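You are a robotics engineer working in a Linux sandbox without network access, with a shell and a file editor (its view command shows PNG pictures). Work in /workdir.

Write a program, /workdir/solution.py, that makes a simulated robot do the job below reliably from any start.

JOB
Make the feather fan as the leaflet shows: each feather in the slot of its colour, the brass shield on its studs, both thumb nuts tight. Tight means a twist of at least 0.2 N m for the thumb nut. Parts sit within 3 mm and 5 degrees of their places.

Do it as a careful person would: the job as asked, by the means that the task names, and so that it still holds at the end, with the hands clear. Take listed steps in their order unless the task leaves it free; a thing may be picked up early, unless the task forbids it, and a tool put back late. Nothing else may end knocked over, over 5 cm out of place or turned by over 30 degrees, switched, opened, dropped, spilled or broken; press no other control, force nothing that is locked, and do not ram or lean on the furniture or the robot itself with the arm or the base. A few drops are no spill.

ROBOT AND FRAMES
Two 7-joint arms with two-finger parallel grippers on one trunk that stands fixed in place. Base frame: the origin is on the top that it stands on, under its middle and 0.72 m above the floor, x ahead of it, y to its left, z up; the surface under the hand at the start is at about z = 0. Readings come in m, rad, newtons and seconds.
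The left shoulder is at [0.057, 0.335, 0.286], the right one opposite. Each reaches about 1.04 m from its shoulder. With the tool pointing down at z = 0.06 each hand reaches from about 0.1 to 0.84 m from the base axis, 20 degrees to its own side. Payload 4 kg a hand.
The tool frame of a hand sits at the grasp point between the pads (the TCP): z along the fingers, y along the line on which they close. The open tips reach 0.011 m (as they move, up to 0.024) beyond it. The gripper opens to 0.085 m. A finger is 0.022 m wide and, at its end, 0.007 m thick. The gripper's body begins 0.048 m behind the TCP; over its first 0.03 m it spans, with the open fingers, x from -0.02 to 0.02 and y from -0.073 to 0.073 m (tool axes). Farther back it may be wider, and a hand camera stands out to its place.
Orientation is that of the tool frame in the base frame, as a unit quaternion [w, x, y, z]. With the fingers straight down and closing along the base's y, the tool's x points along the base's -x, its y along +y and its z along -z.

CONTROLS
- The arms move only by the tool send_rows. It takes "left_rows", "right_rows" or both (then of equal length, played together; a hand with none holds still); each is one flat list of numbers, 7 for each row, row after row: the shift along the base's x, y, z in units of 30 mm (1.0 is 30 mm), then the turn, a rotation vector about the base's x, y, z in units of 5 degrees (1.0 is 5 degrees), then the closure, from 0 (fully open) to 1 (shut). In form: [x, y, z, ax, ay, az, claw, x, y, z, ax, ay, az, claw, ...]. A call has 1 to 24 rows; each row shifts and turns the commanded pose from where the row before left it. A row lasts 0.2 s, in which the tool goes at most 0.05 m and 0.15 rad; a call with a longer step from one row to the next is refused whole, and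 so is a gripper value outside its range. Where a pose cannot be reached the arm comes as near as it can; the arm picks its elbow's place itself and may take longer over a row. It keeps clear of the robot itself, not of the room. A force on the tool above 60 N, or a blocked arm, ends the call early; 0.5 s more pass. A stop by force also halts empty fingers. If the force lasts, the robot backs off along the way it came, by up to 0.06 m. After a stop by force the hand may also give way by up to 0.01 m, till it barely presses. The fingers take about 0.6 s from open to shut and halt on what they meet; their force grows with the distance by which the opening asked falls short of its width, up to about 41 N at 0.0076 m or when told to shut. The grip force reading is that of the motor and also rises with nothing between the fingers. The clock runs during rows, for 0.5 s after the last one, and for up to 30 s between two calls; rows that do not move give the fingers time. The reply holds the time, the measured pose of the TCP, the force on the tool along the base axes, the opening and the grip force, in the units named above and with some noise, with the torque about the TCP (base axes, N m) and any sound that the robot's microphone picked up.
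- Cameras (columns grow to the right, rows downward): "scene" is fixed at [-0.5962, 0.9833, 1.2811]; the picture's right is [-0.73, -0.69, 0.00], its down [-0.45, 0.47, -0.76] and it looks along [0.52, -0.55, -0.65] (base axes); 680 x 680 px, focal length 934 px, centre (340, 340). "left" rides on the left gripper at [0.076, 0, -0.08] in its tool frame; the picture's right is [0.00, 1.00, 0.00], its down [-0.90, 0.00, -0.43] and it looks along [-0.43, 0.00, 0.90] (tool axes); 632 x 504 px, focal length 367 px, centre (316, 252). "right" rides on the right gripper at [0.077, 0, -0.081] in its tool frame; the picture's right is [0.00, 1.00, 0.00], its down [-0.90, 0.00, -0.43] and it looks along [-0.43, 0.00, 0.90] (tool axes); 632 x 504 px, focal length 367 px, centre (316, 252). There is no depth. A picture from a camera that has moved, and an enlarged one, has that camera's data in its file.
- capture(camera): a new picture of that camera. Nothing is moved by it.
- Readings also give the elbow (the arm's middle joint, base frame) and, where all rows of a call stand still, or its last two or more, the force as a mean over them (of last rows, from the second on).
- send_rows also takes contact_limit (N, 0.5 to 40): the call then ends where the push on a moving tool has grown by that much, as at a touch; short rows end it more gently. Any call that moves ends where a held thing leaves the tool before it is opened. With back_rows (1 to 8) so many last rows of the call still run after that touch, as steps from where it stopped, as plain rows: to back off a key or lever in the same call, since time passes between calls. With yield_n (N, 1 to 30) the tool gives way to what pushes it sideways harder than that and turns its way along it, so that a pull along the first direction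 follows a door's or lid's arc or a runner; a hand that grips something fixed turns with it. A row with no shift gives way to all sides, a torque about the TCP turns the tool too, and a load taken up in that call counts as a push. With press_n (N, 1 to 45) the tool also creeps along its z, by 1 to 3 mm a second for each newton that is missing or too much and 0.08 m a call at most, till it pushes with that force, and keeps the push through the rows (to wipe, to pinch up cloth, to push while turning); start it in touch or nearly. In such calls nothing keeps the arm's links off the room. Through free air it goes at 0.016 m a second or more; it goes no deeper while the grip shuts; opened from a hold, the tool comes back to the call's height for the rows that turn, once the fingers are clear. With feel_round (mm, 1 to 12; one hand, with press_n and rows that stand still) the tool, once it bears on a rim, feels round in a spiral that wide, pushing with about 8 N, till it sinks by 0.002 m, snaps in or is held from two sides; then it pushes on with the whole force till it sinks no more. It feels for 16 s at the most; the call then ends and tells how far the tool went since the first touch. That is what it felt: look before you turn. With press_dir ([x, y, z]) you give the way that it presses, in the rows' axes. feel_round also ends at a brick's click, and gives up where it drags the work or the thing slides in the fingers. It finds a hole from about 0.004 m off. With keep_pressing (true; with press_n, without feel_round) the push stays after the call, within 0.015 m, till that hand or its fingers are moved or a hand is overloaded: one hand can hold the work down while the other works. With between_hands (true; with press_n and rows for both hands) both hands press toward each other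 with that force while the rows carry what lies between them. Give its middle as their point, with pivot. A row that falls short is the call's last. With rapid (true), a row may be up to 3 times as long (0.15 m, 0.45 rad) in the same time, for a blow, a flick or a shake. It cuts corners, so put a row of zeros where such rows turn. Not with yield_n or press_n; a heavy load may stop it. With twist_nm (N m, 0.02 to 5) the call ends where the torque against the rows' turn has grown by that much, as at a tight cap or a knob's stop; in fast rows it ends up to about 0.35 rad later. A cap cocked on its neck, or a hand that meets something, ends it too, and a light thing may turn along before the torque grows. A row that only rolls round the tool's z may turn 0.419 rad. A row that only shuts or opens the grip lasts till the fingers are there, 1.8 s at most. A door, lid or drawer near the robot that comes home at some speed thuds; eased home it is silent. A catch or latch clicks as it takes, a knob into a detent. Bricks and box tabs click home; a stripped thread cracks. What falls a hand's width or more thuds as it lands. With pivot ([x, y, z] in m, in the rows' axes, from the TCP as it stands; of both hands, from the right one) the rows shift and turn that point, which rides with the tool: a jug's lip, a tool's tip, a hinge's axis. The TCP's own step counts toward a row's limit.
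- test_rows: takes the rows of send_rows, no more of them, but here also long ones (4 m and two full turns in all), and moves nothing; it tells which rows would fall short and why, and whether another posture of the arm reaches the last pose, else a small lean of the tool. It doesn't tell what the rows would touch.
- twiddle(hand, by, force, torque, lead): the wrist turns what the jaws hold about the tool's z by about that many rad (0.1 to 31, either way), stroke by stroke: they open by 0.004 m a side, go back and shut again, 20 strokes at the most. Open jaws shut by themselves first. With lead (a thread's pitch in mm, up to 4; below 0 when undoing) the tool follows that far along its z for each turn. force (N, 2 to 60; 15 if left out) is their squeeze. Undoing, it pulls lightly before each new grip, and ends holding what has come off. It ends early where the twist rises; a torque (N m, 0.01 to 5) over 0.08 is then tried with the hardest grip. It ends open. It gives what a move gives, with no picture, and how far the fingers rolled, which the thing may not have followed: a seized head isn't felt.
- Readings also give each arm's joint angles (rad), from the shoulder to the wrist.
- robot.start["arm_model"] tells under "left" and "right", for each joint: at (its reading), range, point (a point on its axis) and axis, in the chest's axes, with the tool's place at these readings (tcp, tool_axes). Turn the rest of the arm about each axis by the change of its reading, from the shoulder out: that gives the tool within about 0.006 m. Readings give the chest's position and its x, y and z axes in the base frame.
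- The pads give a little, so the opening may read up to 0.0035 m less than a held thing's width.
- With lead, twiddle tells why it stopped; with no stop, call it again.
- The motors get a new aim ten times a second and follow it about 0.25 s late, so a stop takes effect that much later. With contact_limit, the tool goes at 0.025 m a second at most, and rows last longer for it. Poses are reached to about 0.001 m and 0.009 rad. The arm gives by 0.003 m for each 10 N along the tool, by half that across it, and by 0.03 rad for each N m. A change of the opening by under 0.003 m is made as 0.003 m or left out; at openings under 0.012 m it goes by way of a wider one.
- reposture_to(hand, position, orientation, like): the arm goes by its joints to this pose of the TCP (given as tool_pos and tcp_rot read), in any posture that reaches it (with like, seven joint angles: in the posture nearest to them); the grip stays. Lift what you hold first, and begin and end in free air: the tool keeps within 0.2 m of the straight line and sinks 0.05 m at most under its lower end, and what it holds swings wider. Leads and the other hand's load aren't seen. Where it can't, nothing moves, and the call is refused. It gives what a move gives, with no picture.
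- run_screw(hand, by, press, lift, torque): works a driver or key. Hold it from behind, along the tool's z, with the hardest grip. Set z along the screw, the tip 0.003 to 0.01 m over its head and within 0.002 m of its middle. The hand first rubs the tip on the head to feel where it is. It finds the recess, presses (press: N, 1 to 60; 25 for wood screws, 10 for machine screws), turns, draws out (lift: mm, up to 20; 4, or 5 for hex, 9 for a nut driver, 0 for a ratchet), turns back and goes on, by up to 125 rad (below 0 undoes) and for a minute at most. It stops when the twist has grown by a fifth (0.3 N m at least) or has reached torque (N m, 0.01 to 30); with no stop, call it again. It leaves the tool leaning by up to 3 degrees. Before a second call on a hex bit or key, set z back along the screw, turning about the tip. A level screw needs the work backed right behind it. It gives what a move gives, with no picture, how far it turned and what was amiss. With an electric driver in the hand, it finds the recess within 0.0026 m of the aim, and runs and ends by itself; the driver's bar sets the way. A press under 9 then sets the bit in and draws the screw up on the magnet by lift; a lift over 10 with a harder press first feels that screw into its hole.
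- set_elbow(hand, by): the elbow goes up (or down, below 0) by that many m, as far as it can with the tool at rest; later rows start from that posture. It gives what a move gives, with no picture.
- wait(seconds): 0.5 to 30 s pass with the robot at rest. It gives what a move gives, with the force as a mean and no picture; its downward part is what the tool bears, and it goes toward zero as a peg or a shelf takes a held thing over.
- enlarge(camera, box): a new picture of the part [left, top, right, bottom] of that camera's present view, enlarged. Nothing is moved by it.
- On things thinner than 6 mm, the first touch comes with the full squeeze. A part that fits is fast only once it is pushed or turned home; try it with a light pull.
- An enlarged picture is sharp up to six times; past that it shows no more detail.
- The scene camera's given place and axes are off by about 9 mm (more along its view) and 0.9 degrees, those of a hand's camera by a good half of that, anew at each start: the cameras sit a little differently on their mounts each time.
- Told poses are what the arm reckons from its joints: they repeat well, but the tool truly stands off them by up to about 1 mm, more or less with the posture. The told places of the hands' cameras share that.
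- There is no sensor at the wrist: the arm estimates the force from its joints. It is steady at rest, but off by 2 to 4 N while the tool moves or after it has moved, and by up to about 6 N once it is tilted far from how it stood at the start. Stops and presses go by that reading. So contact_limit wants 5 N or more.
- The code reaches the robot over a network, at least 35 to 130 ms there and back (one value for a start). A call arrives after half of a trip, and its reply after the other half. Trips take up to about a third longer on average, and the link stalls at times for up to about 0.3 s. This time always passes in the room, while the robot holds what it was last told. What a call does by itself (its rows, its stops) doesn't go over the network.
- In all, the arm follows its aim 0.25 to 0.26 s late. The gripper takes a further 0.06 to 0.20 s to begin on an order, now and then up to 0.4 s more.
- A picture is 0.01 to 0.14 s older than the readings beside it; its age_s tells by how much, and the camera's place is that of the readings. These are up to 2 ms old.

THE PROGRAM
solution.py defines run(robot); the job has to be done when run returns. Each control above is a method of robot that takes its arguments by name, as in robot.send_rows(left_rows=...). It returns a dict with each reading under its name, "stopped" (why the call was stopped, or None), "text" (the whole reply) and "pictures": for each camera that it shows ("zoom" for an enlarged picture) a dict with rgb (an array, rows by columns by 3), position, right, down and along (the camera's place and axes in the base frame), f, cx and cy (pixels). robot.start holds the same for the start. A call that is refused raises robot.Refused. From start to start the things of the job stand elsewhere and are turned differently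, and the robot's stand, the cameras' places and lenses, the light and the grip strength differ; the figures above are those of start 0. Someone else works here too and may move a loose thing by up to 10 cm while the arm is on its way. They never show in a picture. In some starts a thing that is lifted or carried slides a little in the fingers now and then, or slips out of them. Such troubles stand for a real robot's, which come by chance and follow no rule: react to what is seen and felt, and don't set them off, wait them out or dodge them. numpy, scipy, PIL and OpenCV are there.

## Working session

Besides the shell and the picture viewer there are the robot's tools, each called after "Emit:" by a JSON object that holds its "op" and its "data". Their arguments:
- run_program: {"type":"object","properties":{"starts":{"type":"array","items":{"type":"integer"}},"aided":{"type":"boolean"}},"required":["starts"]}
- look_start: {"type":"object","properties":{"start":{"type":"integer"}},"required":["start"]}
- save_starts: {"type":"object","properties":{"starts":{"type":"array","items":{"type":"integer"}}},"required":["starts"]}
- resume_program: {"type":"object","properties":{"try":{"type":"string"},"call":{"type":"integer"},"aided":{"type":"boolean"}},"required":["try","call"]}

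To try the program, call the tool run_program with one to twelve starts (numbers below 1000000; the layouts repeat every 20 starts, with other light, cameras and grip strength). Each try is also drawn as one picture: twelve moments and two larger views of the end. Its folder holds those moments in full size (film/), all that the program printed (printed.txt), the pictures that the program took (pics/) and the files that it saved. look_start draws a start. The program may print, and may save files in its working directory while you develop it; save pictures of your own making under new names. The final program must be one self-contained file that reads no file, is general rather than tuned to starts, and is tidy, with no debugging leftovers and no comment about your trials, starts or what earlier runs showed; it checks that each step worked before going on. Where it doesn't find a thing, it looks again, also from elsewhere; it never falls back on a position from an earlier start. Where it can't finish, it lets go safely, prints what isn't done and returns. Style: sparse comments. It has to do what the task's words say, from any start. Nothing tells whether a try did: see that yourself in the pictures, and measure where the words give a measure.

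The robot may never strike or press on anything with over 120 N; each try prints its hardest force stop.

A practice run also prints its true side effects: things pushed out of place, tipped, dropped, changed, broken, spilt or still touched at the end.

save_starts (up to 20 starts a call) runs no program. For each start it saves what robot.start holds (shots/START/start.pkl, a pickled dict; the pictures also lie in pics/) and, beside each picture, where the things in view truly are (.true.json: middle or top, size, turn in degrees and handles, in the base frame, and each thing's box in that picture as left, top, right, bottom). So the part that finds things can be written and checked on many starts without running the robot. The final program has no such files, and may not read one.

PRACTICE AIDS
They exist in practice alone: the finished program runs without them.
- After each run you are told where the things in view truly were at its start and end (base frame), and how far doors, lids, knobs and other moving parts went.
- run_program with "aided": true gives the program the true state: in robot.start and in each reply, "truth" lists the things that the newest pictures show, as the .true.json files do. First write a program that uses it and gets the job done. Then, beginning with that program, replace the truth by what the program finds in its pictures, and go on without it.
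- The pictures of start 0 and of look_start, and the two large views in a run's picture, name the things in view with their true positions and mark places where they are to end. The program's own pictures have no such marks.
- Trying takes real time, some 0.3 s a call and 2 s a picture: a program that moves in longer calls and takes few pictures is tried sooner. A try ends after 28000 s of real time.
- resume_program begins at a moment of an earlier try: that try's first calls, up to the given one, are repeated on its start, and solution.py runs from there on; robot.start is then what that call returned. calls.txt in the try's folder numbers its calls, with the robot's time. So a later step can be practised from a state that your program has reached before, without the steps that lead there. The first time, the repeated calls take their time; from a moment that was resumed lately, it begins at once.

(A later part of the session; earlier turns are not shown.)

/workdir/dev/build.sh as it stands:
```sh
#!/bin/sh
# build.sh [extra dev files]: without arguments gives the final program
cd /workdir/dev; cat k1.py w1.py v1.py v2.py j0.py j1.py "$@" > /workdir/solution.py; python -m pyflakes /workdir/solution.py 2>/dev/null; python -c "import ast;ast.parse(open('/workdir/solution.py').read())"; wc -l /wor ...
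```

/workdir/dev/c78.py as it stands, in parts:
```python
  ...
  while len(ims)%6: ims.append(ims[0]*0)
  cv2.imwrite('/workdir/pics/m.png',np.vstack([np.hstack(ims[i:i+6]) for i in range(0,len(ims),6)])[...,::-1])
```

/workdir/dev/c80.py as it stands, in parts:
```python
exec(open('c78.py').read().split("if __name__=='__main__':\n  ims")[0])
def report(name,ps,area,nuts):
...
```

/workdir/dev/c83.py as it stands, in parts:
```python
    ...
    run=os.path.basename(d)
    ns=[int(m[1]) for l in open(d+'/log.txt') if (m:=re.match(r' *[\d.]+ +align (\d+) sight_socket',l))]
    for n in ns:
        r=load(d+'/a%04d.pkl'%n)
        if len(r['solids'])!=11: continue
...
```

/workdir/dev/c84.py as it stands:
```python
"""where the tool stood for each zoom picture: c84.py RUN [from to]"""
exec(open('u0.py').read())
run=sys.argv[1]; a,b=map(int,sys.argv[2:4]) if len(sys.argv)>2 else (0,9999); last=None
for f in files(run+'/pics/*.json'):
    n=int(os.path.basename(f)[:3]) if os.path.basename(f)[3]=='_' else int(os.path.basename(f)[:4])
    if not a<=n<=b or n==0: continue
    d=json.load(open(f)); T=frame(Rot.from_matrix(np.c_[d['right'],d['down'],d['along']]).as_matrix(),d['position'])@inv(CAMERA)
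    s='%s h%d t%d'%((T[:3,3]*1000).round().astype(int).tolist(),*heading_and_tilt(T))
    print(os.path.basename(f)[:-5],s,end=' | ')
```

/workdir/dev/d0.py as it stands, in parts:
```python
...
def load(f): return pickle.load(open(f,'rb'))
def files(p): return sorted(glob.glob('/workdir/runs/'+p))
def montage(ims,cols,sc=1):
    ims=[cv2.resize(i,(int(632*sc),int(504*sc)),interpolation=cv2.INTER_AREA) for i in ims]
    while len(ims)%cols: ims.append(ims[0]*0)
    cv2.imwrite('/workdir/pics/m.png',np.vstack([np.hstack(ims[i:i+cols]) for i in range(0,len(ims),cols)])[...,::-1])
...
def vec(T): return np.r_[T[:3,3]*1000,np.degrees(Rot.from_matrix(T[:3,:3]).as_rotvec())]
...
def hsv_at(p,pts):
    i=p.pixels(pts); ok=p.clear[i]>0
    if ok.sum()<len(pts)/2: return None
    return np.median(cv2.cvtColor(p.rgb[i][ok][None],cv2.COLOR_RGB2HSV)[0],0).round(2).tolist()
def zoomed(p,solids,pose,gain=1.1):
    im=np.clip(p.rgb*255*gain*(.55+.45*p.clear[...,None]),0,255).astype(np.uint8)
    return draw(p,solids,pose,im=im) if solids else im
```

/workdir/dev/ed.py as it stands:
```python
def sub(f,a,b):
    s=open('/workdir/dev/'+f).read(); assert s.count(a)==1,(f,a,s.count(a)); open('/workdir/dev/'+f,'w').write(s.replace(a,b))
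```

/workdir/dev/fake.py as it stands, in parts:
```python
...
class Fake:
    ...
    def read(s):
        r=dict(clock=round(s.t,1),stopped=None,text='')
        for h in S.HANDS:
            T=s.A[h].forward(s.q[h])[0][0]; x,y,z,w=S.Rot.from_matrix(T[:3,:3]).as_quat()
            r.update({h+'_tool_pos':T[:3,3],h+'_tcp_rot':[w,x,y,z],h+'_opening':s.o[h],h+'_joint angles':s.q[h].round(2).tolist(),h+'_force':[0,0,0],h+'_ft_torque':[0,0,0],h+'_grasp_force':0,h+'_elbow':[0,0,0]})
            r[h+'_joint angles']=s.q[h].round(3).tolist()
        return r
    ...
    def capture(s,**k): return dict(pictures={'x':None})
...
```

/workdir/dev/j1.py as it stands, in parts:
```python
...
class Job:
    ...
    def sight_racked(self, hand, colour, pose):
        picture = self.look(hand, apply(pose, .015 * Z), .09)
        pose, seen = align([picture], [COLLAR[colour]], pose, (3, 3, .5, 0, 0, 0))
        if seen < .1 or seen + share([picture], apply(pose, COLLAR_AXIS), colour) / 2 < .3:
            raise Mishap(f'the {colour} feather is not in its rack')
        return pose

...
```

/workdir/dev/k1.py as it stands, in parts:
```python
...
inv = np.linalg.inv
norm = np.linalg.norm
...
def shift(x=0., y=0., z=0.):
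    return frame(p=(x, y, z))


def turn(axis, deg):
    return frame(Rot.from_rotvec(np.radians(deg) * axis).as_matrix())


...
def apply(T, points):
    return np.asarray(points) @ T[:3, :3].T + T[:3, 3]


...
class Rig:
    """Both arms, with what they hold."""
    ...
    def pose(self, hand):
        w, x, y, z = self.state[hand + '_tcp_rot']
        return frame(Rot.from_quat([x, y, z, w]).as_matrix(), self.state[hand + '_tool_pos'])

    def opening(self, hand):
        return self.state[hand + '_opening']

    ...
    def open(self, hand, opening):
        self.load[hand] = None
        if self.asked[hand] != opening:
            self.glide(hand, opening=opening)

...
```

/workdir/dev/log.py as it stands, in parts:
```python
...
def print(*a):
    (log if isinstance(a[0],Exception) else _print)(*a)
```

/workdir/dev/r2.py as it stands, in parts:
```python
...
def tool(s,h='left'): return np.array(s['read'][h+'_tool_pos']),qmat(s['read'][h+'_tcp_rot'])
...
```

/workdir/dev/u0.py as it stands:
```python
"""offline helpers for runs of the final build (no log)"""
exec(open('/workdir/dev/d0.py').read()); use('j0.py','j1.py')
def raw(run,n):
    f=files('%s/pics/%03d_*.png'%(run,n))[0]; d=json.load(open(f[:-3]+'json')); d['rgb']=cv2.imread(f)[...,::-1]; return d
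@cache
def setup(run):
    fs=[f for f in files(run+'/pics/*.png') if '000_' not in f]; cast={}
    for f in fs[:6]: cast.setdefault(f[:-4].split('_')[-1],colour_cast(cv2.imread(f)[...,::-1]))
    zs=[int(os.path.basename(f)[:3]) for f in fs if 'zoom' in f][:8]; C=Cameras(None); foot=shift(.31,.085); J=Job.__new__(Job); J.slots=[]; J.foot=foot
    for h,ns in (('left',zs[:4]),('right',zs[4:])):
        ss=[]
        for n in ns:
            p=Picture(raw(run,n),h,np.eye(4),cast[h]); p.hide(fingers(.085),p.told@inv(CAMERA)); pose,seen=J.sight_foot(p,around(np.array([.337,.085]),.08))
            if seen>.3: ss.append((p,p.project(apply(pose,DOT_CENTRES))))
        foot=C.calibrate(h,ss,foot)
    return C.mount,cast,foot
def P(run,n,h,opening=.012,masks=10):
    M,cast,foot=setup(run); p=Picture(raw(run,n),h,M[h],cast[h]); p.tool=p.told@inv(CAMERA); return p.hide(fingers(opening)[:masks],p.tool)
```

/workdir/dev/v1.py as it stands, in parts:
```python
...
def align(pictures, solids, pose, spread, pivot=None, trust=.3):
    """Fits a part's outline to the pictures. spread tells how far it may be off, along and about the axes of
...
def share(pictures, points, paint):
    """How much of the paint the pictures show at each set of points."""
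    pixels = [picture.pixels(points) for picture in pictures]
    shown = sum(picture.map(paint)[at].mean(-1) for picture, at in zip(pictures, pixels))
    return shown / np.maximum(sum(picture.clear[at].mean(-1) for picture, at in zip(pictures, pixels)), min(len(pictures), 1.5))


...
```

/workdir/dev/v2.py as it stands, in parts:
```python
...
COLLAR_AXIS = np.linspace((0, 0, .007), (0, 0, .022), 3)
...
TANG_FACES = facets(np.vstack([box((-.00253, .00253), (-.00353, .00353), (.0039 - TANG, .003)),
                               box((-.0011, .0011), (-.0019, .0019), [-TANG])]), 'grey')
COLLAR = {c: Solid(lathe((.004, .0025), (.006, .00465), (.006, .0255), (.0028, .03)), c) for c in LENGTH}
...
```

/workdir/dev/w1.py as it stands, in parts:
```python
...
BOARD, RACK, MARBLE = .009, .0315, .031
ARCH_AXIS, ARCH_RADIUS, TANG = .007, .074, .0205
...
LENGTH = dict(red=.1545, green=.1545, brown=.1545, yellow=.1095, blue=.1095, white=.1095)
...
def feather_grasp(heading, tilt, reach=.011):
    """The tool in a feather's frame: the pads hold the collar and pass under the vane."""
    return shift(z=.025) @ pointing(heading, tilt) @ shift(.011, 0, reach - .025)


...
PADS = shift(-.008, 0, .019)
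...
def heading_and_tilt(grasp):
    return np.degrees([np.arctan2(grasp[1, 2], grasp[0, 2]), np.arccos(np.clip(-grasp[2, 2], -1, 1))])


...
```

```bash
cd /workdir/dev; python c84.py 029_start201 200 560; echo; echo; python c84.py 029_start204 60 420
```

```text
201_zoom [314, 316, 134] h-104 t41 | 207_zoom [264, 230, 142] h44 t34 | 215_zoom [294, 154, 183] h-13 t24 | 217_zoom [318, 144, 126] h-13 t23 | 218_zoom [317, 144, 126] h-13 t23 | 224_zoom [292, 154, 182] h-14 t23 | 230_zoom [343, -223, 148] h-165 t30 | 237_zoom [423, 369, 147] h-165 t29 | 239_zoom [396, 361, 90] h-163 t31 | 240_zoom [396, 361, 90] h-163 t31 | 247_zoom [422, 369, 147] h-164 t29 | 252_zoom [340, 347, 150] h14 t24 | 260_zoom [290, 129, 195] h-20 t25 | 262_zoom [313, 117, 139] h-16 t25 | 263_zoom [313, 118, 140] h-16 t25 | 269_zoom [289, 129, 194] h-19 t25 | 275_zoom [263, -262, 142] h-45 t34 | 281_zoom [293, 19, 183] h11 t24 | 283_zoom [315, 27, 124] h11 t24 | 284_zoom [315, 27, 124] h11 t24 | 291_zoom [293, 19, 182] h12 t24 | 295_zoom [421, -340, 147] h165 t30 | 301_zoom [423, -277, 146] h164 t30 | 303_zoom [392, -268, 99] h158 t20 | 304_zoom [392, -268, 99] h158 t20 | 310_zoom [394, -268, 98] h159 t22 | 311_zoom [393, -268, 98] h159 t22 | 316_zoom [389, -268, 98] h158 t22 | 317_zoom [389, -268, 98] h158 t22 | 322_zoom [395, -269, 97] h159 t22 | 323_zoom [395, -269, 98] h159 t22 | 328_zoom [387, -267, 98] h158 t21 | 329_zoom [387, -267, 98] h158 t21 | 338_zoom [388, -267, 97] h159 t22 | 340_zoom [391, -270, 98] h160 t23 | 341_zoom [390, -270, 98] h160 t23 | 346_zoom [391, -266, 96] h159 t24 | 347_zoom [391, -266, 96] h159 t24 | 353_zoom [414, -276, 156] h160 t24 | 355_zoom [392, -268, 96] h160 t24 | 356_zoom [392, -268, 97] h160 t24 | 361_zoom [394, -269, 97] h161 t24 | 362_zoom [394, -269, 97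] h161 t24 | 367_zoom [390, -268, 98] h160 t24 | 368_zoom [390, -268, 97] h160 t24 | 374_zoom [395, -270, 97] h161 t25 | 375_zoom [396, -270, 97] h161 t25 | 380_zoom [389, -267, 97] h161 t25 | 381_zoom [389, -267, 97] h161 t25 | 389_zoom [389, -268, 97] h160 t25 | 391_zoom [392, -271, 96] h160 t25 | 392_zoom [392, -271, 96] h160 t25 | 397_zoom [393, -267, 97] h160 t25 | 398_zoom [393, -267, 97] h160 t25 | 411_zoom [328, 86, 259] h-179 t22 | 414_right [323, -228, 259] h179 t22 | 416_right [323, -68, 259] h179 t22 | 419_right [216, -147, 265] h173 t0 | 421_zoom [335, -163, 234] h-179 t22 | 423_zoom [274, -92, 219] h-60 t4 | 425_zoom [274, -233, 220] h61 t4 | 431_zoom [323, -168, 126] h145 t48 | 441_zoom [361, -296, 136] h179 t45 | 444_zoom [320, -296, 87] h179 t45 | 445_zoom [321, -296, 87] h179 t45 | 453_zoom [358, -298, 131] h-179 t45 | 455_zoom [341, -369, 147] h164 t30 | 462_zoom [342, -247, 148] h165 t30 | 464_zoom [317, -241, 90] h161 t30 | 465_zoom [317, -241, 91] h161 t30 | 472_zoom [344, -248, 145] h164 t29 | 477_zoom [255, -223, 146] h-14 t29 | 484_zoom [285, 46, 192] h13 t29 | 486_zoom [312, 53, 136] h11 t27 | 487_zoom [312, 53, 136] h11 t27 | 494_zoom [285, 47, 191] h12 t29 | 498_zoom [314, -242, 136] h-105 t42 | 505_zoom [327, 86, 259] h179 t22 | 507_zoom [229, 86, 247] h-117 t0 | 509_zoom [253, 143, 246] h-142 t0 | 513_right [331, -323, 259] h-179 t22 | 515_right [331, -162, 259] h-179 t22 | 517_right [224, -243, 265] h-159 t0 | 519_zoom [538, -275, 230] h179 t22 | 521_zoom [478, -205, 216] h-60 t4 | 525_zoom [478, -345, 215] h60 t4 | 530_zoom [535, -152, 234] h-179 t22 | 532_zoom [473, -82, 220] h-62 t4 | 535_zoom [473, -221, 219] h60 t4 | 539_zoom [318, -294, 308] h179 t22 | 541_zoom [258, -224, 294] h-60 t4 | 543_zoom [257, -364, 293] h59 t4 | 549_zoom [314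, -242, 136] h-105 t42 | 555_zoom [328, 87, 258] h-179 t22 | 558_right [331, -323, 258] h-179 t22 | 560_right [331, -163, 259] h179 t22 | 

061_left [348, 120, 258] h179 t22 | 063_left [348, 420, 258] h179 t22 | 066_left [242, 270, 264] h113 t0 | 069_zoom [399, 420, 310] h179 t21 | 071_zoom [339, 490, 295] h-60 t4 | 074_zoom [339, 350, 295] h60 t5 | 079_zoom [287, 445, 136] h-74 t41 | 089_zoom [345, 12, 178] h-5 t10 | 091_zoom [358, 17, 120] h-2 t7 | 092_zoom [358, 17, 120] h-2 t7 | 098_zoom [342, 10, 177] h-5 t9 | 102_zoom [423, 372, 146] h-165 t29 | 109_zoom [403, 19, 184] h153 t32 | 112_zoom [378, 33, 132] h151 t32 | 113_zoom [378, 33, 131] h151 t32 | 119_zoom [398, 20, 182] h153 t32 | 122_zoom [419, 308, 147] h-165 t29 | 129_zoom [403, 70, 196] h-179 t28 | 131_zoom [377, 69, 139] h178 t27 | 132_zoom [377, 69, 140] h178 t27 | 139_zoom [399, 70, 191] h-179 t28 | 142_zoom [346, 280, 146] h-165 t29 | 148_zoom [403, 123, 192] h-153 t32 | 151_zoom [377, 106, 139] h-154 t31 | 152_zoom [378, 106, 139] h-154 t31 | 158_zoom [400, 122, 189] h-153 t32 | 162_zoom [392, 472, 136] h-105 t41 | 169_zoom [375, 206, 149] h-101 t65 | 171_zoom [367, 154, 119] h-103 t64 | 172_zoom [368, 154, 119] h-103 t64 | 179_zoom [372, 205, 148] h-101 t65 | 182_zoom [344, 338, 146] h-164 t29 | 188_zoom [404, 216, 145] h-126 t54 | 190_zoom [377, 173, 108] h-126 t54 | 191_zoom [377, 173, 108] h-126 t54 | 197_zoom [375, 174, 109] h-127 t53 | 198_zoom [375, 174, 109] h-127 t53 | 204_zoom [403, 217, 143] h-126 t54 | 209_zoom [393, -213, 136] h-105 t42 | 217_zoom [393, 471, 135] h-105 t41 | 220_zoom [387, 435, 88] h-107 t41 | 221_zoom [387, 436, 88] h-107 t41 | 226_zoom [387, 436, 88] h-107 t41 | 227_zoom [387, 436, 88] h-107 t41 | 233_zoom [394, 472, 134] h-105 t41 | 240_zoom [344, 383, 143] h44 t35 | 247_zoom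 [296, 153, 183] h-13 t24 | 249_zoom [317, 145, 127] h-14 t24 | 250_zoom [317, 145, 127] h-14 t24 | 257_zoom [292, 151, 183] h-13 t24 | 264_zoom [343, -221, 146] h-165 t29 | 271_zoom [424, 370, 146] h-165 t30 | 273_zoom [397, 359, 92] h-165 t28 | 274_zoom [397, 359, 92] h-165 t28 | 279_zoom [396, 360, 91] h-167 t29 | 280_zoom [396, 360, 91] h-167 t29 | 287_zoom [423, 369, 144] h-165 t29 | 292_zoom [341, 347, 151] h14 t24 | 299_zoom [291, 129, 196] h-19 t25 | 301_zoom [315, 118, 138] h-16 t25 | 302_zoom [315, 119, 138] h-16 t25 | 309_zoom [290, 130, 195] h-19 t25 | 314_zoom [266, -262, 142] h-44 t34 | 321_zoom [295, 19, 182] h12 t24 | 323_zoom [319, 28, 126] h11 t22 | 324_zoom [319, 28, 126] h11 t22 | 328_zoom [270, -197, 143] h-49 t34 | 330_zoom [289, -219, 89] h-49 t34 | 331_zoom [289, -219, 90] h-49 t34 | 337_zoom [269, -198, 140] h-48 t34 | 345_zoom [329, 86, 259] h179 t22 | 351_zoom [257, -223, 146] h-14 t30 | 357_zoom [286, -3, 174] h35 t36 | 359_zoom [314, 21, 123] h35 t34 | 360_zoom [314, 21, 124] h35 t34 | 366_zoom [285, -8, 171] h35 t36 | 372_zoom [425, -340, 146] h165 t29 | 378_zoom [423, -278, 147] h164 t29 | 380_zoom [396, -270, 93] h165 t28 | 381_zoom [397, -270, 93] h165 t28 | 386_zoom [399, -270, 94] h165 t29 | 387_zoom [399, -270, 94] h165 t29 | 393_zoom [427, -278, 148] h165 t29 | 399_zoom [340, -277, 149] h15 t24 | 406_zoom [292, 76, 200] h14 t24 | 408_zoom [314, 84, 142] h13 t24 | 409_zoom [314, 84, 142] h13 t24 | 415_zoom [293, 73, 196] h13 t25 | 420_zoom [292, 75, 198] h14 t24 | 
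```

```bash
cd /workdir; cat > dev/mm.py <<'E'
"""mm.py RUN cols width n n n ..."""
import cv2,numpy as np,glob,sys
run,cols,w=sys.argv[1],int(sys.argv[2]),int(sys.argv[3]); ims=[]
for n in sys.argv[4:]:
    f=glob.glob('/workdir/runs/%s/pics/%03d_*.png'%(run,int(n)))[0]
    im=cv2.resize(cv2.imread(f),(w,w*4//5),interpolation=cv2.INTER_AREA); cv2.putText(im,n,(5,20),0,.7,(0,255,255),2); ims.append(im)
while len(ims)%cols: ims.append(ims[0]*0)
cv2.imwrite('/workdir/pics/m.png',np.vstack([np.hstack(ims[i:i+cols]) for i in range(0,len(ims),cols)]))
E
python dev/mm.py 029_start201 4 400 295 301 303 304 310 311 322 323 338 353 389 398 455 498 549 541
```

```text
(no output)
```

View /workdir/pics/m.png

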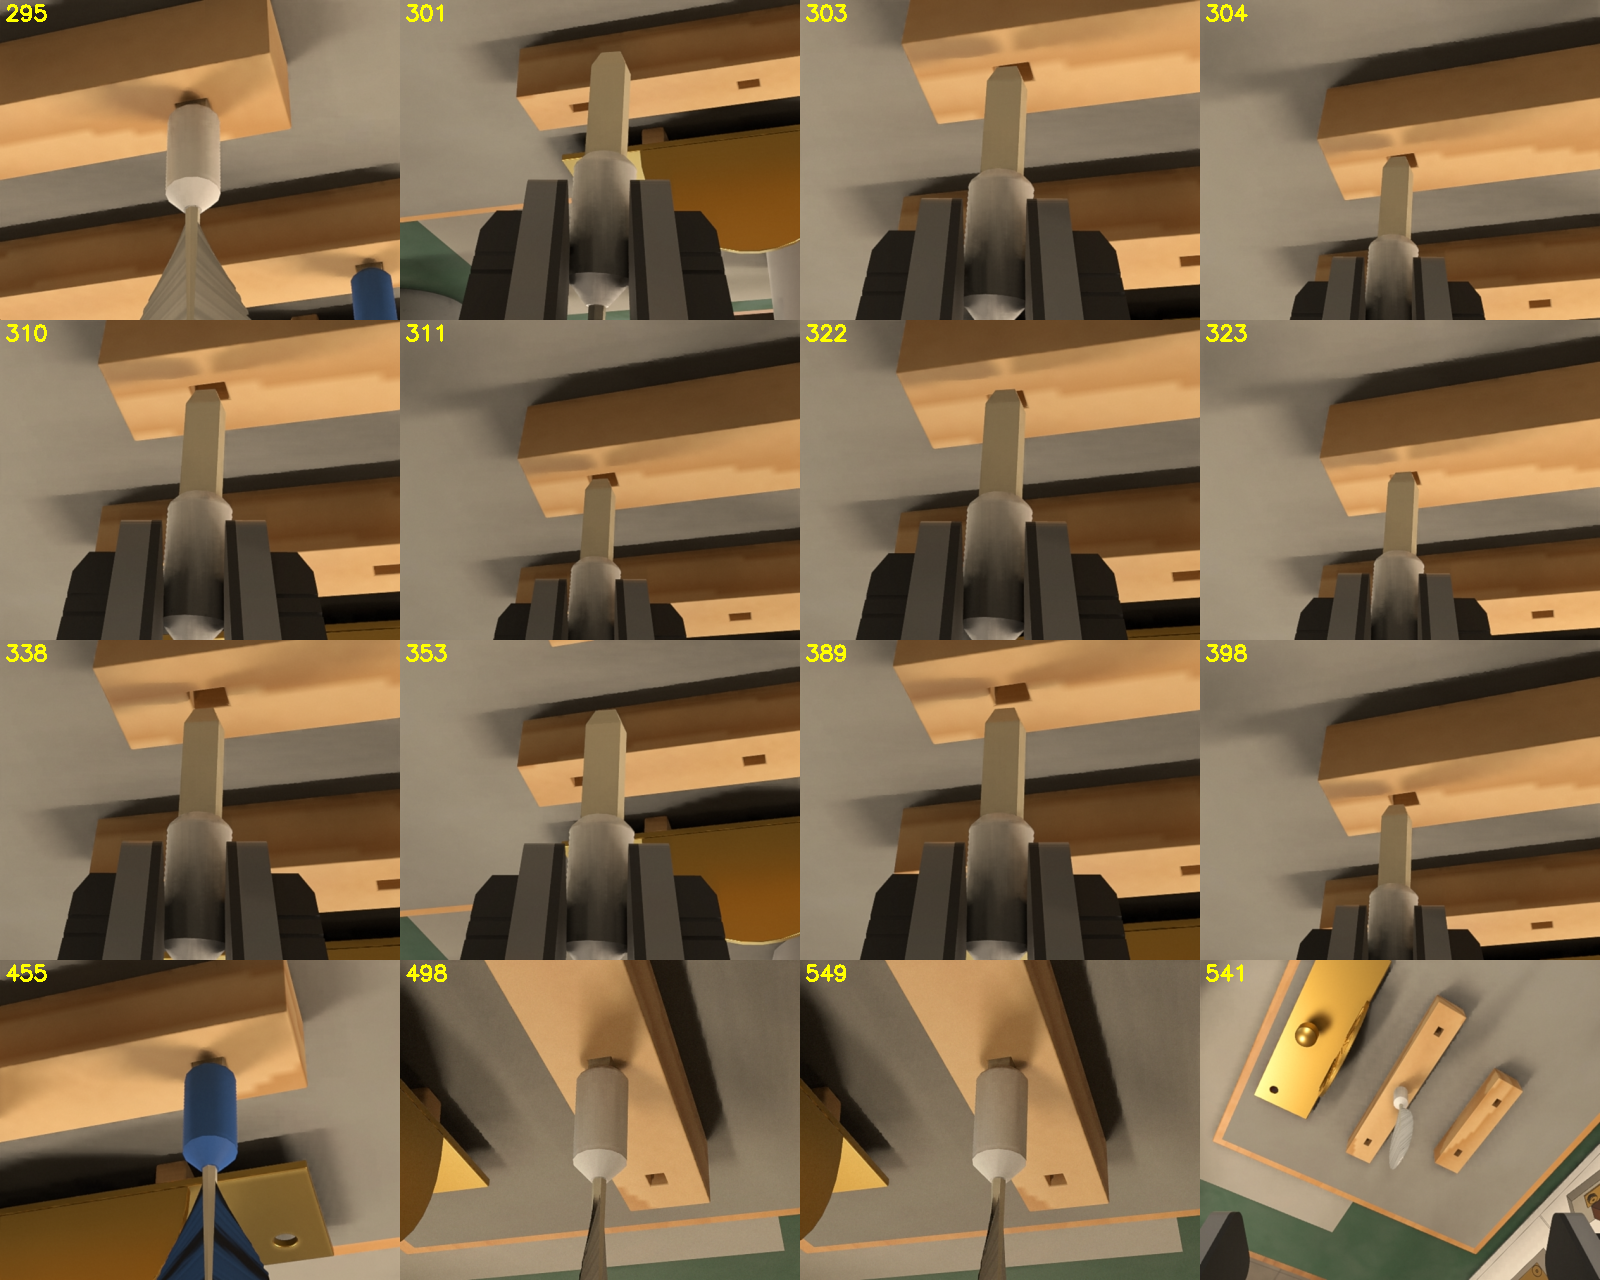

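```bash
cd /workdir/dev; cat meas.py; cat > c85.py <<'E'
exec(open('u0.py').read())
run='029_start201'; ims=[]
for n in (295,498,549):
    p=P(run,n,'right',.02); pose=shift(.3,-.297,RACK) if n>300 else shift(.38,-.327,RACK)
    T,seen=align([p],[COLLAR['white']],pose,(3,3,.5,0,0,0)); print(n,vec(T),seen,share([p],apply(T,COLLAR_AXIS),'white'),hsv_at(p,apply(T,COLLAR_AXIS)),share([p],apply(T,COLLAR_AXIS),'grey'))
E
python c85.py; tail -3 ../runs/029_start204/calls.txt;  grep -n enlarge ../runs/029_start201/calls.txt | sed -n 60,75p
```

```text
START=int(os.getcwd().split('_start')[-1]) if '_start' in os.getcwd() else 0
def measure(job):
    rig,(hand,axis,_)=job.rig,job.stud; off,*stroke=path=job.stroke(axis)
    job.go(hand,path,.034); rig.glide(hand,shift(z=.015)@stroke[0],stroke[0],step=.01)
    at=lambda h:level(axis,NUT_SEAT+.001)@nut_grasp(h,.0075)
    def rd(tag):
        rig.send(hand,[np.zeros(6)]*4); y=[t.get('yaw') for t in (rig.robot.capture(camera=hand).get('truth') or []) if 'nut' in t['name'] and norm(t['centre'][:2]-axis[:2,3])<.03]
        log('   M',tag,'tz %.3f'%rig.state[hand+'_ft_torque'][2],'F',rig.state[hand+'_force'],'g',rig.state[hand+'_grasp_force'],'head %.2f'%np.degrees(np.arctan2(*rig.pose(hand)[1::-1,1])),y)
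    for o in (.034,0):
        rig.glide(hand,at(40),opening=.034); rig.glide(hand,at(30)); rig.glide(hand,opening=o); rd('o%.3f 30'%o)
        for h in (28,25,20,10): rig.glide(hand,at(h)); rd('o%.3f %d'%(o,h))
    rig.glide(hand,stroke[0],opening=.034); rig.glide(hand,shift(z=.015)@stroke[0],off,step=.01)
295 [ 379.018 -327.659   31.628    0.       0.       0.   ] 0.4878955 0.3333495855331421 [36.209999084472656, 0.07999999821186066, 0.49000000953674316] 1.0000001192092896
498 [ 302.351 -294.436   31.454    0.       0.       0.   ] 0.18993773 0.3089745342731476 [35.810001373291016, 0.10000000149011612, 0.49000000953674316] 1.0000001192092896
549 [ 301.84  -295.504   31.492    0.       0.       0.   ] 0.17992502 0.3930140435695648 [36.279998779296875, 0.05999999865889549, 0.5199999809265137] 1.0000001192092896
693 1513.8 s send_rows
694 1517.3 s reposture_to
695 1523.6 s reposture_to
244:244 509.6 s enlarge
246:246 511.8 s enlarge
247:247 512.4 s enlarge
253:253 522.1 s enlarge
257:257 534.4 s enlarge
263:263 542.4 s enlarge
265:265 544.7 s enlarge
266:266 545.3 s enlarge
271:271 549.8 s enlarge
272:272 550.4 s enlarge
277:277 554.6 s enlarge
278:278 555.2 s enlarge
283:283 559.6 s enlarge
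284:284 560.2 s enlarge
289:289 564.6 s enlarge
290:290 565.1 s enlarge
```

```bash
cd /workdir/dev; python - <<'E'
from ed import sub
sub('j1.py',"colour) / 2 < .3:","colour) / 2 < .24:")
E
grep -n -B3 -A12 twiddle e21.py | head -50
cat > e30.py <<'E'
def run(robot):
    rig=Rig(robot); np.set_printoptions(precision=2,suppress=True)
    r=robot.capture(camera='right'); T=rig.pose('right')
    print(T.round(4).tolist(),rig.opening('right'))
    for cam in ('right','scene'):
        print([t for t in robot.capture(camera=cam).get('truth') if 'white' in t['name'] or 'board' in t['name']])
E
./build.sh e30.py
```

```text
6-    self.rig.load[hand].pose=shift(*ray/1000*d)@shift(*tip)@turn(Y,tilt)@shift(*-tip)@out
7-    return out
8-def yaw(job,hand,axis): return [(t.get('yaw'),t['centre'][2]) for t in (job.rig.robot.capture(camera=hand).get('truth') or []) if 'nut' in t['name'] and norm(t['centre'][:2]-axis[:2,3])<.03]
9:def twiddles(job,torques,by):
10-    rig,(hand,axis,_)=job.rig,job.stud
11-    at=level(axis,NUT_SEAT+.001)@shift(z=-.0075)@pointing(0,0)@shift(z=-.023)
12-    for tq in torques:
13-        job.go(hand,[shift(z=.05)@at,at],.034); rig.glide(hand,at,step=.01); log('   T before',yaw(job,hand,axis))
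14:        r=rig.robot.twiddle(hand=hand,by=by,torque=tq,lead=1); rig.state=r; rig.asked[hand]=1
15-        log('   T',tq,r['stopped'],'|',r['text'][:500].replace('\n',' ')); rig.open(hand,.034); log('   T after',yaw(job,hand,axis)); rig.glide(hand,shift(z=.04)@rig.pose(hand))
16-def experiment(robot):
17-    job=Job(robot); ok=job.persist(job.survey)
18-    if START<40:
19-        Job.sight_tang=w_st; wrap(Job,'insert',nxt)
20-        print('ok',ok and job.persist(job.fill,job.rows[0]) and job.persist(job.fill,job.rows[1])); return
21-    ok=ok and job.persist(job.fit_shield) and job.persist(job.start_nut,START%2) and job.persist(job.tighten)
22:    if ok: twiddles(job,(.2,.3,.4,.6),.5)
23-    job.persist(job.withdraw); print('ok',ok)
1773 /workdir/solution.py
```

Emit:
{"op": "resume_program", "data": {"try": "029_start201", "call": 266, "aided": true}}

```text
start 201: the program ran to its end; ended at 545 s after 3 calls; force stops 0; side effects: mantel white0 is still touched; picture: runs/030_start201/film.png
truly, at the start (base frame, m): marble fan foot middle [0.31, 0.085, 0.045], turned -90.0 degrees; red feather middle [0.3, 0.389, 0.098], turned -90.0 degrees; green feather middle [0.38, 0.419, 0.098], turned -90.0 degrees; brown feather middle [0.3, 0.265, 0.098], turned -90.0 degrees; brown feather middle [0.38, 0.295, 0.098], turned -90.0 degrees; green feather middle [0.38, 0.357, 0.098], turned -90.0 degrees; red feather middle [0.3, 0.327, 0.098], turned -90.0 degrees; yellow feather middle [0.38, -0.265, 0.076], turned -90.0 degrees; blue feather middle [0.3, -0.235, 0.076], turned -90.0 degrees; white feather middle [0.38, -0.327, 0.076], turned -90.0 degrees; blue feather middle [0.3, -0.359, 0.076], turned -90.0 degrees; yellow feather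 middle [0.3, -0.297, 0.076], turned -90.0 degrees; brass shield middle [0.215, -0.29, 0.044], turned -90.0 degrees; thumb nut middle [0.215, 0.27, 0.016], turned -90.0 degrees; thumb nut middle [0.215, 0.34, 0.016], turned -90.0 degrees; feather fan leaflet middle [0.606, -0.311, 0.133], turned -90.0 degrees
truly, at the end (base frame, m): marble fan foot middle [0.31, 0.085, 0.045], turned -90.0 degrees; red feather middle [0.358, -0.009, 0.111], turned -90.0 degrees; green feather middle [0.358, 0.146, 0.132], turned -90.0 degrees; brown feather middle [0.355, 0.109, 0.144], turned -90.0 degrees; brown feather middle [0.358, 0.061, 0.144], turned -90.0 degrees; green feather middle [0.358, 0.024, 0.132], turned -90.0 degrees; red feather middle [0.357, 0.179, 0.111], turned -90.0 degrees; yellow feather middle [0.329, 0.15, 0.104], turned -90.0 degrees; blue feather middle [0.33, 0.121, 0.119], turned -90.0 degrees; white feather middle [0.366, -0.26, 0.098], turned -92.0 degrees; blue feather middle [0.3, -0.359, 0.076], turned -90.0 degrees; yellow feather middle [0.328, 0.02, 0.104], turned -90.0 degrees; brass shield middle [0.215, -0.29, 0.044], turned -90.0 degrees; thumb nut middle [0.215, 0.27, 0.016], turned -90.0 degrees; thumb nut middle [0.215, 0.34, 0.016], turned -90.0 degrees; feather fan leaflet middle [0.606, -0.311, 0.133], turned -90.0 degrees
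[[0.9128, -0.2385, -0.3316, 0.3909], [-0.207, -0.97, 0.1278, -0.2679], [-0.3521, -0.048, -0.9347, 0.0975], [0.0, 0.0, 0.0, 1.0]] 0.0116
[{'name': 'white feather', 'centre': [0.366, -0.26, 0.098], 'size': [0.034, 0.012, 0.13], 'yaw': -92.0, 'tilt': 20, 'foot_top_z': [0.034, 0.163]}]
[{'name': 'white feather', 'centre': [0.366, -0.26, 0.098], 'size': [0.034, 0.012, 0.13], 'yaw': -92.0, 'tilt': 20, 'foot_top_z': [0.034, 0.163]}]
```

```bash
cd /workdir/dev; cat > c86.py <<'E'
exec(open('u0.py').read())
run='029_start201'; ims=[]
gripped=inv(feather_grasp(165,30)); look=TANG_FACES+2*[COLLAR['white']]
def rel(T): 
    d=inv(PADS)@T@inv(gripped)@PADS; return 'lean %.1f slide %.1f'%(vec(d)[4],(inv(gripped)@T)[2,3]*-1000)
for n in (301,303,310,353):
    p=P(run,n,'right',.0116,2); tool=p.tool
    fit=lambda pose,spread=(1.2,1,1.2,1.5,2.5,1.5): align([p],look,pose,spread,tool@PADS)
    print(n,'steady',rel(inv(tool)@fit(tool@gripped)[0]),fit(tool@gripped)[1])
    fs=[]
    for lean,slide in product((-14,-7,0,7,14),(.002,.007)):
        T,s=fit(tool@PADS@turn(Y,lean)@inv(PADS)@gripped@shift(z=-slide),(2,1,2,2,4,2)); T2,s2=fit(T); print('  ',lean,slide,rel(inv(tool)@T),'%.2f'%s,'->',rel(inv(tool)@T2),'%.2f'%s2,heading_and_tilt(inv(T2)@tool).round(),vec(inv(tool)@T2@shift(z=-TANG))[:3].round(1)); fs.append((T2,s2))
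    if n<304: ims+=[zoomed(p,look,fs[i][0]) for i in (3,9)]
montage(ims,2,1)
E
python c86.py
```

```text
301 steady lean 0.4 slide 0.4 0.2551698
   -14 0.002 lean -13.6 slide 1.8 0.26 -> lean -13.5 slide 1.8 0.26 [154.  17.] [ 3.8  3.  59.4]
   -14 0.007 lean -9.0 slide 6.5 0.37 -> lean -9.2 slide 6.5 0.37 [160.  21.] [10.1  3.1 61.5]
   -7 0.002 lean -5.2 slide 2.8 0.30 -> lean -4.8 slide 2.9 0.30 [159.  25.] [10.7  3.1 57.2]
   -7 0.007 lean -7.4 slide 7.0 0.36 -> lean -7.6 slide 6.9 0.36 [160.  23.] [10.5  3.2 61.8]
   0 0.002 lean -0.8 slide 2.7 0.30 -> lean -0.8 slide 4.0 0.31 [160.  29.] [13.3  3.2 57.1]
   0 0.007 lean 3.9 slide 6.4 0.38 -> lean 4.1 slide 6.4 0.38 [161.  34.] [16.1  3.4 58.2]
   7 0.002 lean 4.0 slide 6.4 0.38 -> lean 4.1 slide 6.5 0.38 [161.  34.] [16.1  3.4 58.2]
   7 0.007 lean 4.1 slide 6.4 0.37 -> lean 4.1 slide 6.5 0.37 [161.  34.] [16.1  3.4 58.2]
   14 0.002 lean 11.7 slide 3.0 0.28 -> lean 11.2 slide 3.0 0.28 [163.  41.] [20.4  3.1 51.4]
   14 0.007 lean 5.2 slide 6.5 0.37 -> lean 4.4 slide 6.6 0.38 [161.  35.] [16.1  3.4 58.3]
303 steady lean -0.3 slide 0.6 0.35552517
   -14 0.002 lean -8.1 slide 2.9 0.38 -> lean -6.7 slide 4.2 0.41 [160.  23.] [11.2  3.1 58.4]
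   -14 0.007 lean -6.7 slide 6.3 0.46 -> lean -5.8 slide 6.4 0.47 [160.  24.] [12.1  3.2 60.4]
   -7 0.002 lean -4.6 slide 2.1 0.37 -> lean -3.8 slide 2.7 0.38 [160.  26.] [11.2  3.  56.8]
   -7 0.007 lean -4.7 slide 6.7 0.46 -> lean -3.9 slide 6.7 0.46 [160.  26.] [12.7  3.3 60.5]
   0 0.002 lean -0.7 slide 4.7 0.40 -> lean -2.5 slide 6.9 0.46 [161.  28.] [13.2  3.3 60.5]
   0 0.007 lean -2.0 slide 7.1 0.46 -> lean -2.1 slide 7.1 0.46 [161.  28.] [13.1  3.3 60.8]
   7 0.002 lean 4.7 slide 6.3 0.43 -> lean 3.9 slide 6.6 0.45 [161.  34.] [16.   3.3 58.5]
   7 0.007 lean 3.9 slide 6.6 0.45 -> lean 4.1 slide 6.7 0.46 [161.  34.] [15.9  3.3 58.7]
   14 0.002 lean 10.0 slide 5.9 0.40 -> lean 8.1 slide 6.5 0.43 [162.  38.] [17.7  3.3 57.2]
   14 0.007 lean 7.9 slide 6.5 0.43 -> lean 5.8 slide 7.0 0.45 [161.  36.] [16.3  3.4 58.7]
310 steady lean -0.7 slide 0.3 0.37465355
   -14 0.002 lean -8.5 slide 4.1 0.41 -> lean -7.7 slide 5.7 0.46 [160.  22.] [11.8  3.1 59.7]
   -14 0.007 lean -6.8 slide 6.4 0.48 -> lean -5.7 slide 6.5 0.48 [160.  24.] [12.   3.2 60.5]
   -7 0.002 lean -4.1 slide 3.3 0.40 -> lean -3.6 slide 4.0 0.40 [160.  27.] [12.1  3.1 57.7]
   -7 0.007 lean -5.3 slide 6.6 0.48 -> lean -5.3 slide 6.6 0.48 [160.  25.] [12.   3.2 60.8]
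   0 0.002 lean -1.4 slide 4.8 0.42 -> lean -1.2 slide 6.2 0.45 [161.  29.] [14.3  3.2 59.1]
   0 0.007 lean -1.5 slide 7.2 0.47 -> lean -1.3 slide 7.2 0.48 [160.  29.] [13.3  3.3 60.8]
   7 0.002 lean 4.0 slide 6.2 0.46 -> lean 4.0 slide 6.5 0.47 [162.  34.] [16.2  3.3 58.3]
   7 0.007 lean 4.3 slide 6.5 0.47 -> lean 4.4 slide 6.7 0.47 [161.  35.] [16.1  3.3 58.5]
   14 0.002 lean 7.9 slide 6.1 0.42 -> lean 5.2 slide 6.7 0.47 [161.  35.] [16.4  3.3 58.4]
   14 0.007 lean 8.2 slide 6.4 0.44 -> lean 5.6 slide 7.0 0.47 [161.  36.] [16.2  3.4 58.8]
353 steady lean -0.7 slide 0.5 0.31384993
   -14 0.002 lean -10.9 slide 1.9 0.29 -> lean -9.5 slide 2.6 0.30 [161.  21.] [ 8.8  2.4 57.7]
   -14 0.007 lean -9.5 slide 6.6 0.38 -> lean -7.8 slide 6.1 0.38 [161.  22.] [11.2  2.6 60.6]
   -7 0.002 lean -4.5 slide 3.2 0.32 -> lean -2.7 slide 5.6 0.39 [162.  27.] [14.1  2.6 58.5]
   -7 0.007 lean -2.9 slide 6.6 0.40 -> lean -1.7 slide 6.2 0.40 [162.  28.] [14.   2.6 59.2]
   0 0.002 lean 5.6 slide 6.0 0.45 -> lean 6.1 slide 6.3 0.47 [162.  36.] [17.3  2.7 57.3]
   0 0.007 lean 5.9 slide 6.2 0.46 -> lean 6.3 slide 6.4 0.46 [162.  36.] [17.2  2.7 57.5]
   7 0.002 lean 6.1 slide 6.1 0.46 -> lean 6.4 slide 6.4 0.46 [162.  36.] [17.3  2.7 57.5]
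   7 0.007 lean 6.3 slide 6.4 0.46 -> lean 6.6 slide 6.6 0.46 [162.  37.] [17.2  2.7 57.6]
   14 0.002 lean 6.6 slide 6.3 0.46 -> lean 6.6 slide 6.5 0.46 [162.  37.] [17.2  2.7 57.6]
   14 0.007 lean 6.9 slide 6.5 0.46 -> lean 6.9 slide 6.7 0.47 [162.  37.] [17.2  2.7 57.8]
```

View /workdir/pics/m.png

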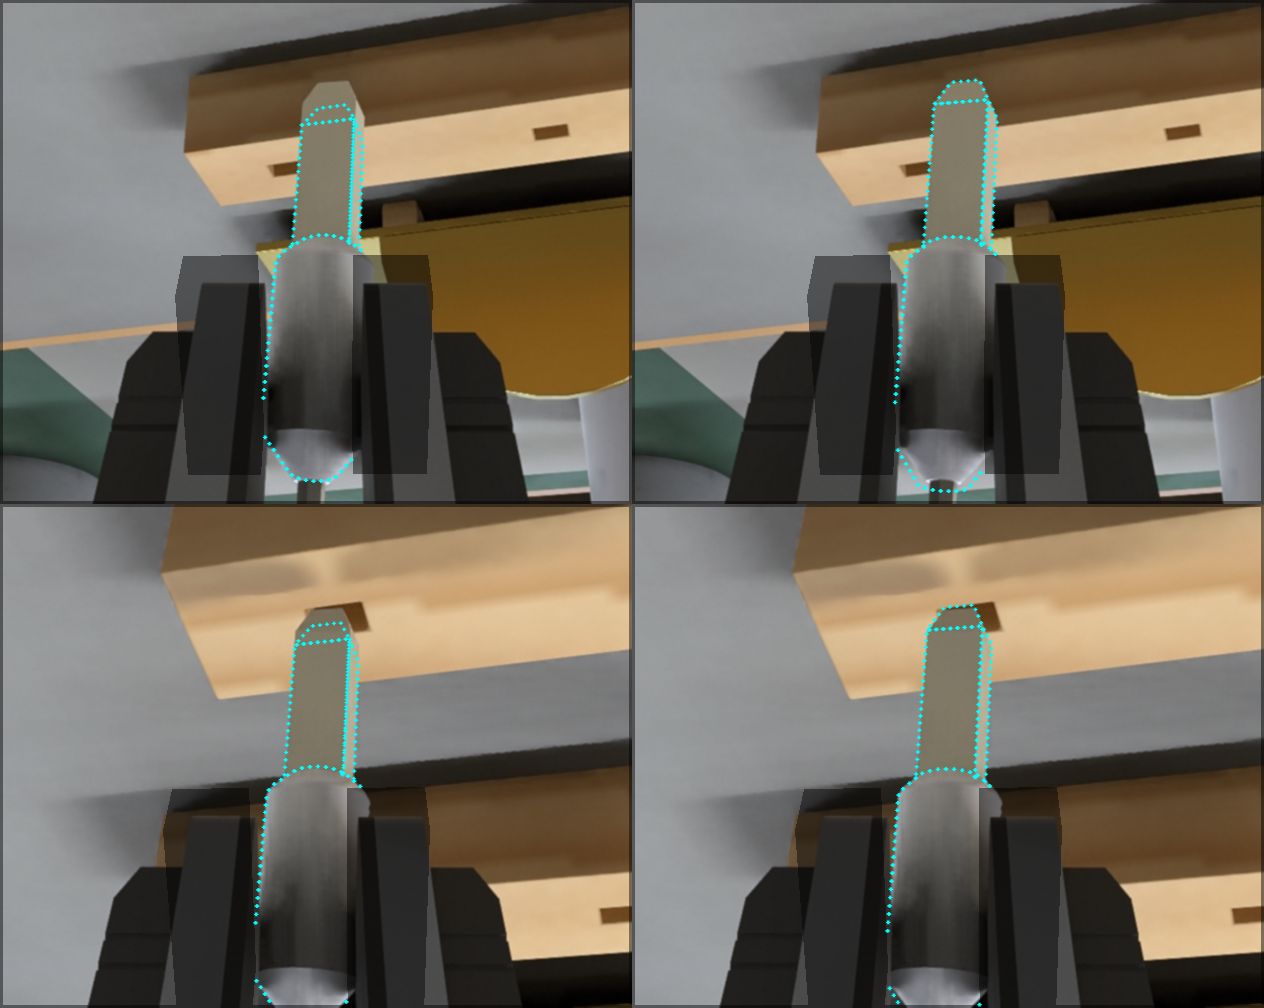

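```bash
cd /workdir/dev; cat > c87.py <<'E'
exec(open('u0.py').read())
run='029_start201'; ims=[]
gripped=inv(feather_grasp(165,30))
def rel(T): 
    d=inv(PADS)@T@inv(gripped)@PADS; return 'lean %.1f slide %.1f dx %.1f'%(vec(d)[4],(inv(gripped)@T)[2,3]*-1000,1000*(inv(T)@PADS)[0,3]-1000*(inv(gripped)@PADS)[0,3])
print([ (len(f.points),f.facing.round(2).tolist()) for f in TANG_FACES])
TIP=[f for f in TANG_FACES if f.points[:,2].max()<0]
for look in (TANG_FACES+2*[COLLAR['white']],TANG_FACES+2*TIP+2*[COLLAR['white']]):
  for n in (301,303):
    p=P(run,n,'right',.0116,2); tool=p.tool
    fit=lambda pose,spread=(1.2,1,1.2,1.5,2.5,1.5): align([p],look,pose,spread,tool@PADS)
    print(n,'steady',rel(inv(tool)@fit(tool@gripped)[0]),fit(tool@gripped)[1])
    for lean,slide,dx in [(-7,.007,0),(0,.007,0),(7,.007,0),(14,.007,0),(11,.007,-.002),(11,.007,-.004),(11,.007,.002),(11,.007,.004)]:
        T,s=fit(tool@PADS@shift(dx)@turn(Y,lean)@inv(PADS)@gripped@shift(z=-slide),(2,1,2,2,4,2)); T2,s2=fit(T); print('  ',lean,slide,dx,rel(inv(tool)@T2),'%.2f'%s2,'centre',apply(T2,(LENGTH['white']-TANG)/2*Z),'tilt %.0f'%np.degrees(np.arccos(T2[2,2])))
E
python c87.py
```

```text
[(4, [-1.0, -0.0, -0.0]), (4, [-0.94, 0.0, -0.34]), (4, [0.0, -1.0, 0.0]), (4, [-0.0, -0.92, -0.39]), (4, [-0.0, -0.0, -1.0]), (4, [-0.0, -0.0, 1.0]), (4, [0.0, 0.92, -0.39]), (4, [0.0, 1.0, -0.0]), (4, [0.94, -0.0, -0.34]), (4, [1.0, -0.0, -0.0])]
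301 steady lean 0.4 slide 0.4 dx 0.5 0.2551698
   -7 0.007 0 lean -7.6 slide 6.9 dx -0.7 0.36 centre [ 0.41  -0.273  0.152] tilt 8
   0 0.007 0 lean 4.1 slide 6.4 dx 2.0 0.38 centre [ 0.404 -0.271  0.153] tilt 5
   7 0.007 0 lean 4.1 slide 6.5 dx 2.1 0.37 centre [ 0.404 -0.271  0.153] tilt 5
   14 0.007 0 lean 4.4 slide 6.6 dx 2.3 0.38 centre [ 0.404 -0.271  0.153] tilt 6
   11 0.007 -0.002 lean 4.3 slide 6.5 dx 2.3 0.37 centre [ 0.404 -0.271  0.153] tilt 5
   11 0.007 -0.004 lean 4.4 slide 6.6 dx 2.3 0.37 centre [ 0.404 -0.271  0.153] tilt 6
   11 0.007 0.002 lean 4.1 slide 6.5 dx 2.1 0.38 centre [ 0.404 -0.271  0.153] tilt 5
   11 0.007 0.004 lean 14.4 slide 7.7 dx -3.5 0.20 centre [ 0.407 -0.273  0.15 ] tilt 14
303 steady lean -0.3 slide 0.6 dx 0.4 0.35552517
   -7 0.007 0 lean -3.9 slide 6.7 dx -0.2 0.46 centre [ 0.377 -0.264  0.102] tilt 6
   0 0.007 0 lean -2.1 slide 7.1 dx 1.0 0.46 centre [ 0.375 -0.264  0.101] tilt 7
   7 0.007 0 lean 4.1 slide 6.7 dx 2.5 0.46 centre [ 0.372 -0.263  0.101] tilt 14
   14 0.007 0 lean 5.8 slide 7.0 dx 3.5 0.45 centre [ 0.37  -0.262  0.1  ] tilt 15
   11 0.007 -0.002 lean 5.5 slide 7.0 dx 3.5 0.45 centre [ 0.37  -0.262  0.1  ] tilt 15
   11 0.007 -0.004 lean 6.3 slide 7.6 dx 4.7 0.46 centre [ 0.369 -0.262  0.1  ] tilt 16
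   11 0.007 0.002 lean 4.1 slide 6.8 dx 2.5 0.46 centre [ 0.371 -0.263  0.101] tilt 14
   11 0.007 0.004 lean 5.6 slide 9.6 dx 0.6 0.26 centre [ 0.374 -0.264  0.098] tilt 15
301 steady lean 0.6 slide 0.4 dx 0.4 0.21728842
   -7 0.007 0 lean -7.0 slide 7.0 dx -0.4 0.32 centre [ 0.41  -0.273  0.152] tilt 8
   0 0.007 0 lean 0.2 slide 7.5 dx 0.6 0.32 centre [ 0.407 -0.272  0.152] tilt 3
   7 0.007 0 lean 4.0 slide 6.4 dx 1.9 0.36 centre [ 0.404 -0.271  0.153] tilt 5
   14 0.007 0 lean 18.1 slide 7.9 dx -1.2 0.20 centre [ 0.404 -0.272  0.149] tilt 18
   11 0.007 -0.002 lean 4.1 slide 6.5 dx 2.0 0.36 centre [ 0.404 -0.271  0.153] tilt 5
   11 0.007 -0.004 lean 4.2 slide 6.5 dx 2.1 0.36 centre [ 0.404 -0.271  0.153] tilt 5
   11 0.007 0.002 lean 12.9 slide 8.7 dx -2.9 0.20 centre [ 0.407 -0.273  0.149] tilt 13
   11 0.007 0.004 lean 14.0 slide 7.6 dx -3.8 0.21 centre [ 0.407 -0.273  0.15 ] tilt 14
303 steady lean -0.2 slide 0.6 dx 0.4 0.2979492
   -7 0.007 0 lean -3.9 slide 6.6 dx -0.4 0.40 centre [ 0.377 -0.264  0.102] tilt 6
   0 0.007 0 lean -1.4 slide 7.2 dx 1.3 0.39 centre [ 0.374 -0.263  0.101] tilt 8
   7 0.007 0 lean 4.0 slide 6.7 dx 2.5 0.41 centre [ 0.372 -0.263  0.101] tilt 13
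   14 0.007 0 lean 5.6 slide 7.0 dx 3.5 0.40 centre [ 0.37  -0.262  0.1  ] tilt 15
   11 0.007 -0.002 lean 5.7 slide 7.1 dx 3.6 0.41 centre [ 0.37  -0.262  0.1  ] tilt 15
   11 0.007 -0.004 lean 6.4 slide 7.7 dx 5.0 0.42 centre [ 0.369 -0.261  0.099] tilt 16
   11 0.007 0.002 lean 4.1 slide 6.8 dx 2.6 0.41 centre [ 0.371 -0.262  0.101] tilt 14
   11 0.007 0.004 lean 12.6 slide 10.5 dx -2.1 0.18 centre [ 0.375 -0.264  0.097] tilt 22
```

```bash
cd /workdir/dev; cat > c88.py <<'E'
exec(open('u0.py').read())
import re
def collect():
    out=[]
    for d in files('02[4-8]_*'):
        last=None
        for l in open(d+'/log.txt'):
            if m:=re.match(r' *([\d.]+) +align (\d+) sight_tang',l):
                if m[1]!=last:
                    last=m[1]; f=d+'/a%04d.pkl'%int(m[2]); r=load(f); colour=r['solids'][-1][1]
                    c=apply(r['pose'],(LENGTH[colour]-TANG)/2*Z); ts=[t for t in r['truth'] if t['name']==colour+' feather']
                    if ts:
                        t=min(ts,key=lambda t:norm(t['centre']-c)); off=inv(r['pivot'])[:3,:3]@(t['centre']-c)*1000
                        if norm(off)<30: out.append((f,colour,np.array(t['centre']),off,t.get('tilt')))
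    return out
if __name__=='__main__':
    o=collect(); pickle.dump(o,open('/tmp/tang.pkl','wb')); off=np.array([r[3] for r in o]); print(len(o),np.median(off,0))
    n=norm((off-np.median(off,0))[:,[0,2]],axis=1); print([(k,(n>k).sum()) for k in (3,4,5,7,10,15)])
    np.set_printoptions(precision=0)
    seen=set()
    for r,k in zip(o,n):
        if k>6 and (key:=(r[0][:26],r[1],tuple((r[3]/6).round()))) not in seen: seen.add(key); print(r[0][14:-4].replace('tart',''),r[1][:3],r[3],end=' | ')
E
python c88.py
```

```text
1324 [-0.063  0.018  0.323]
[(3, np.int64(113)), (4, np.int64(57)), (5, np.int64(21)), (7, np.int64(4)), (10, np.int64(1)), (15, np.int64(0))]
024_s60/a0071 gre [ 4. -1. -4.] | 025_s78/a0116 blu [-1. -2. 10.] | 027_s95/a0057 gre [ 4. -0. -5.] | 027_s98/a0118 blu [3. 0. 7.] | 027_s99/a0056 gre [ 9. -1. -4.] | 027_s99/a0058 gre [10.  0. -3.] | 
```

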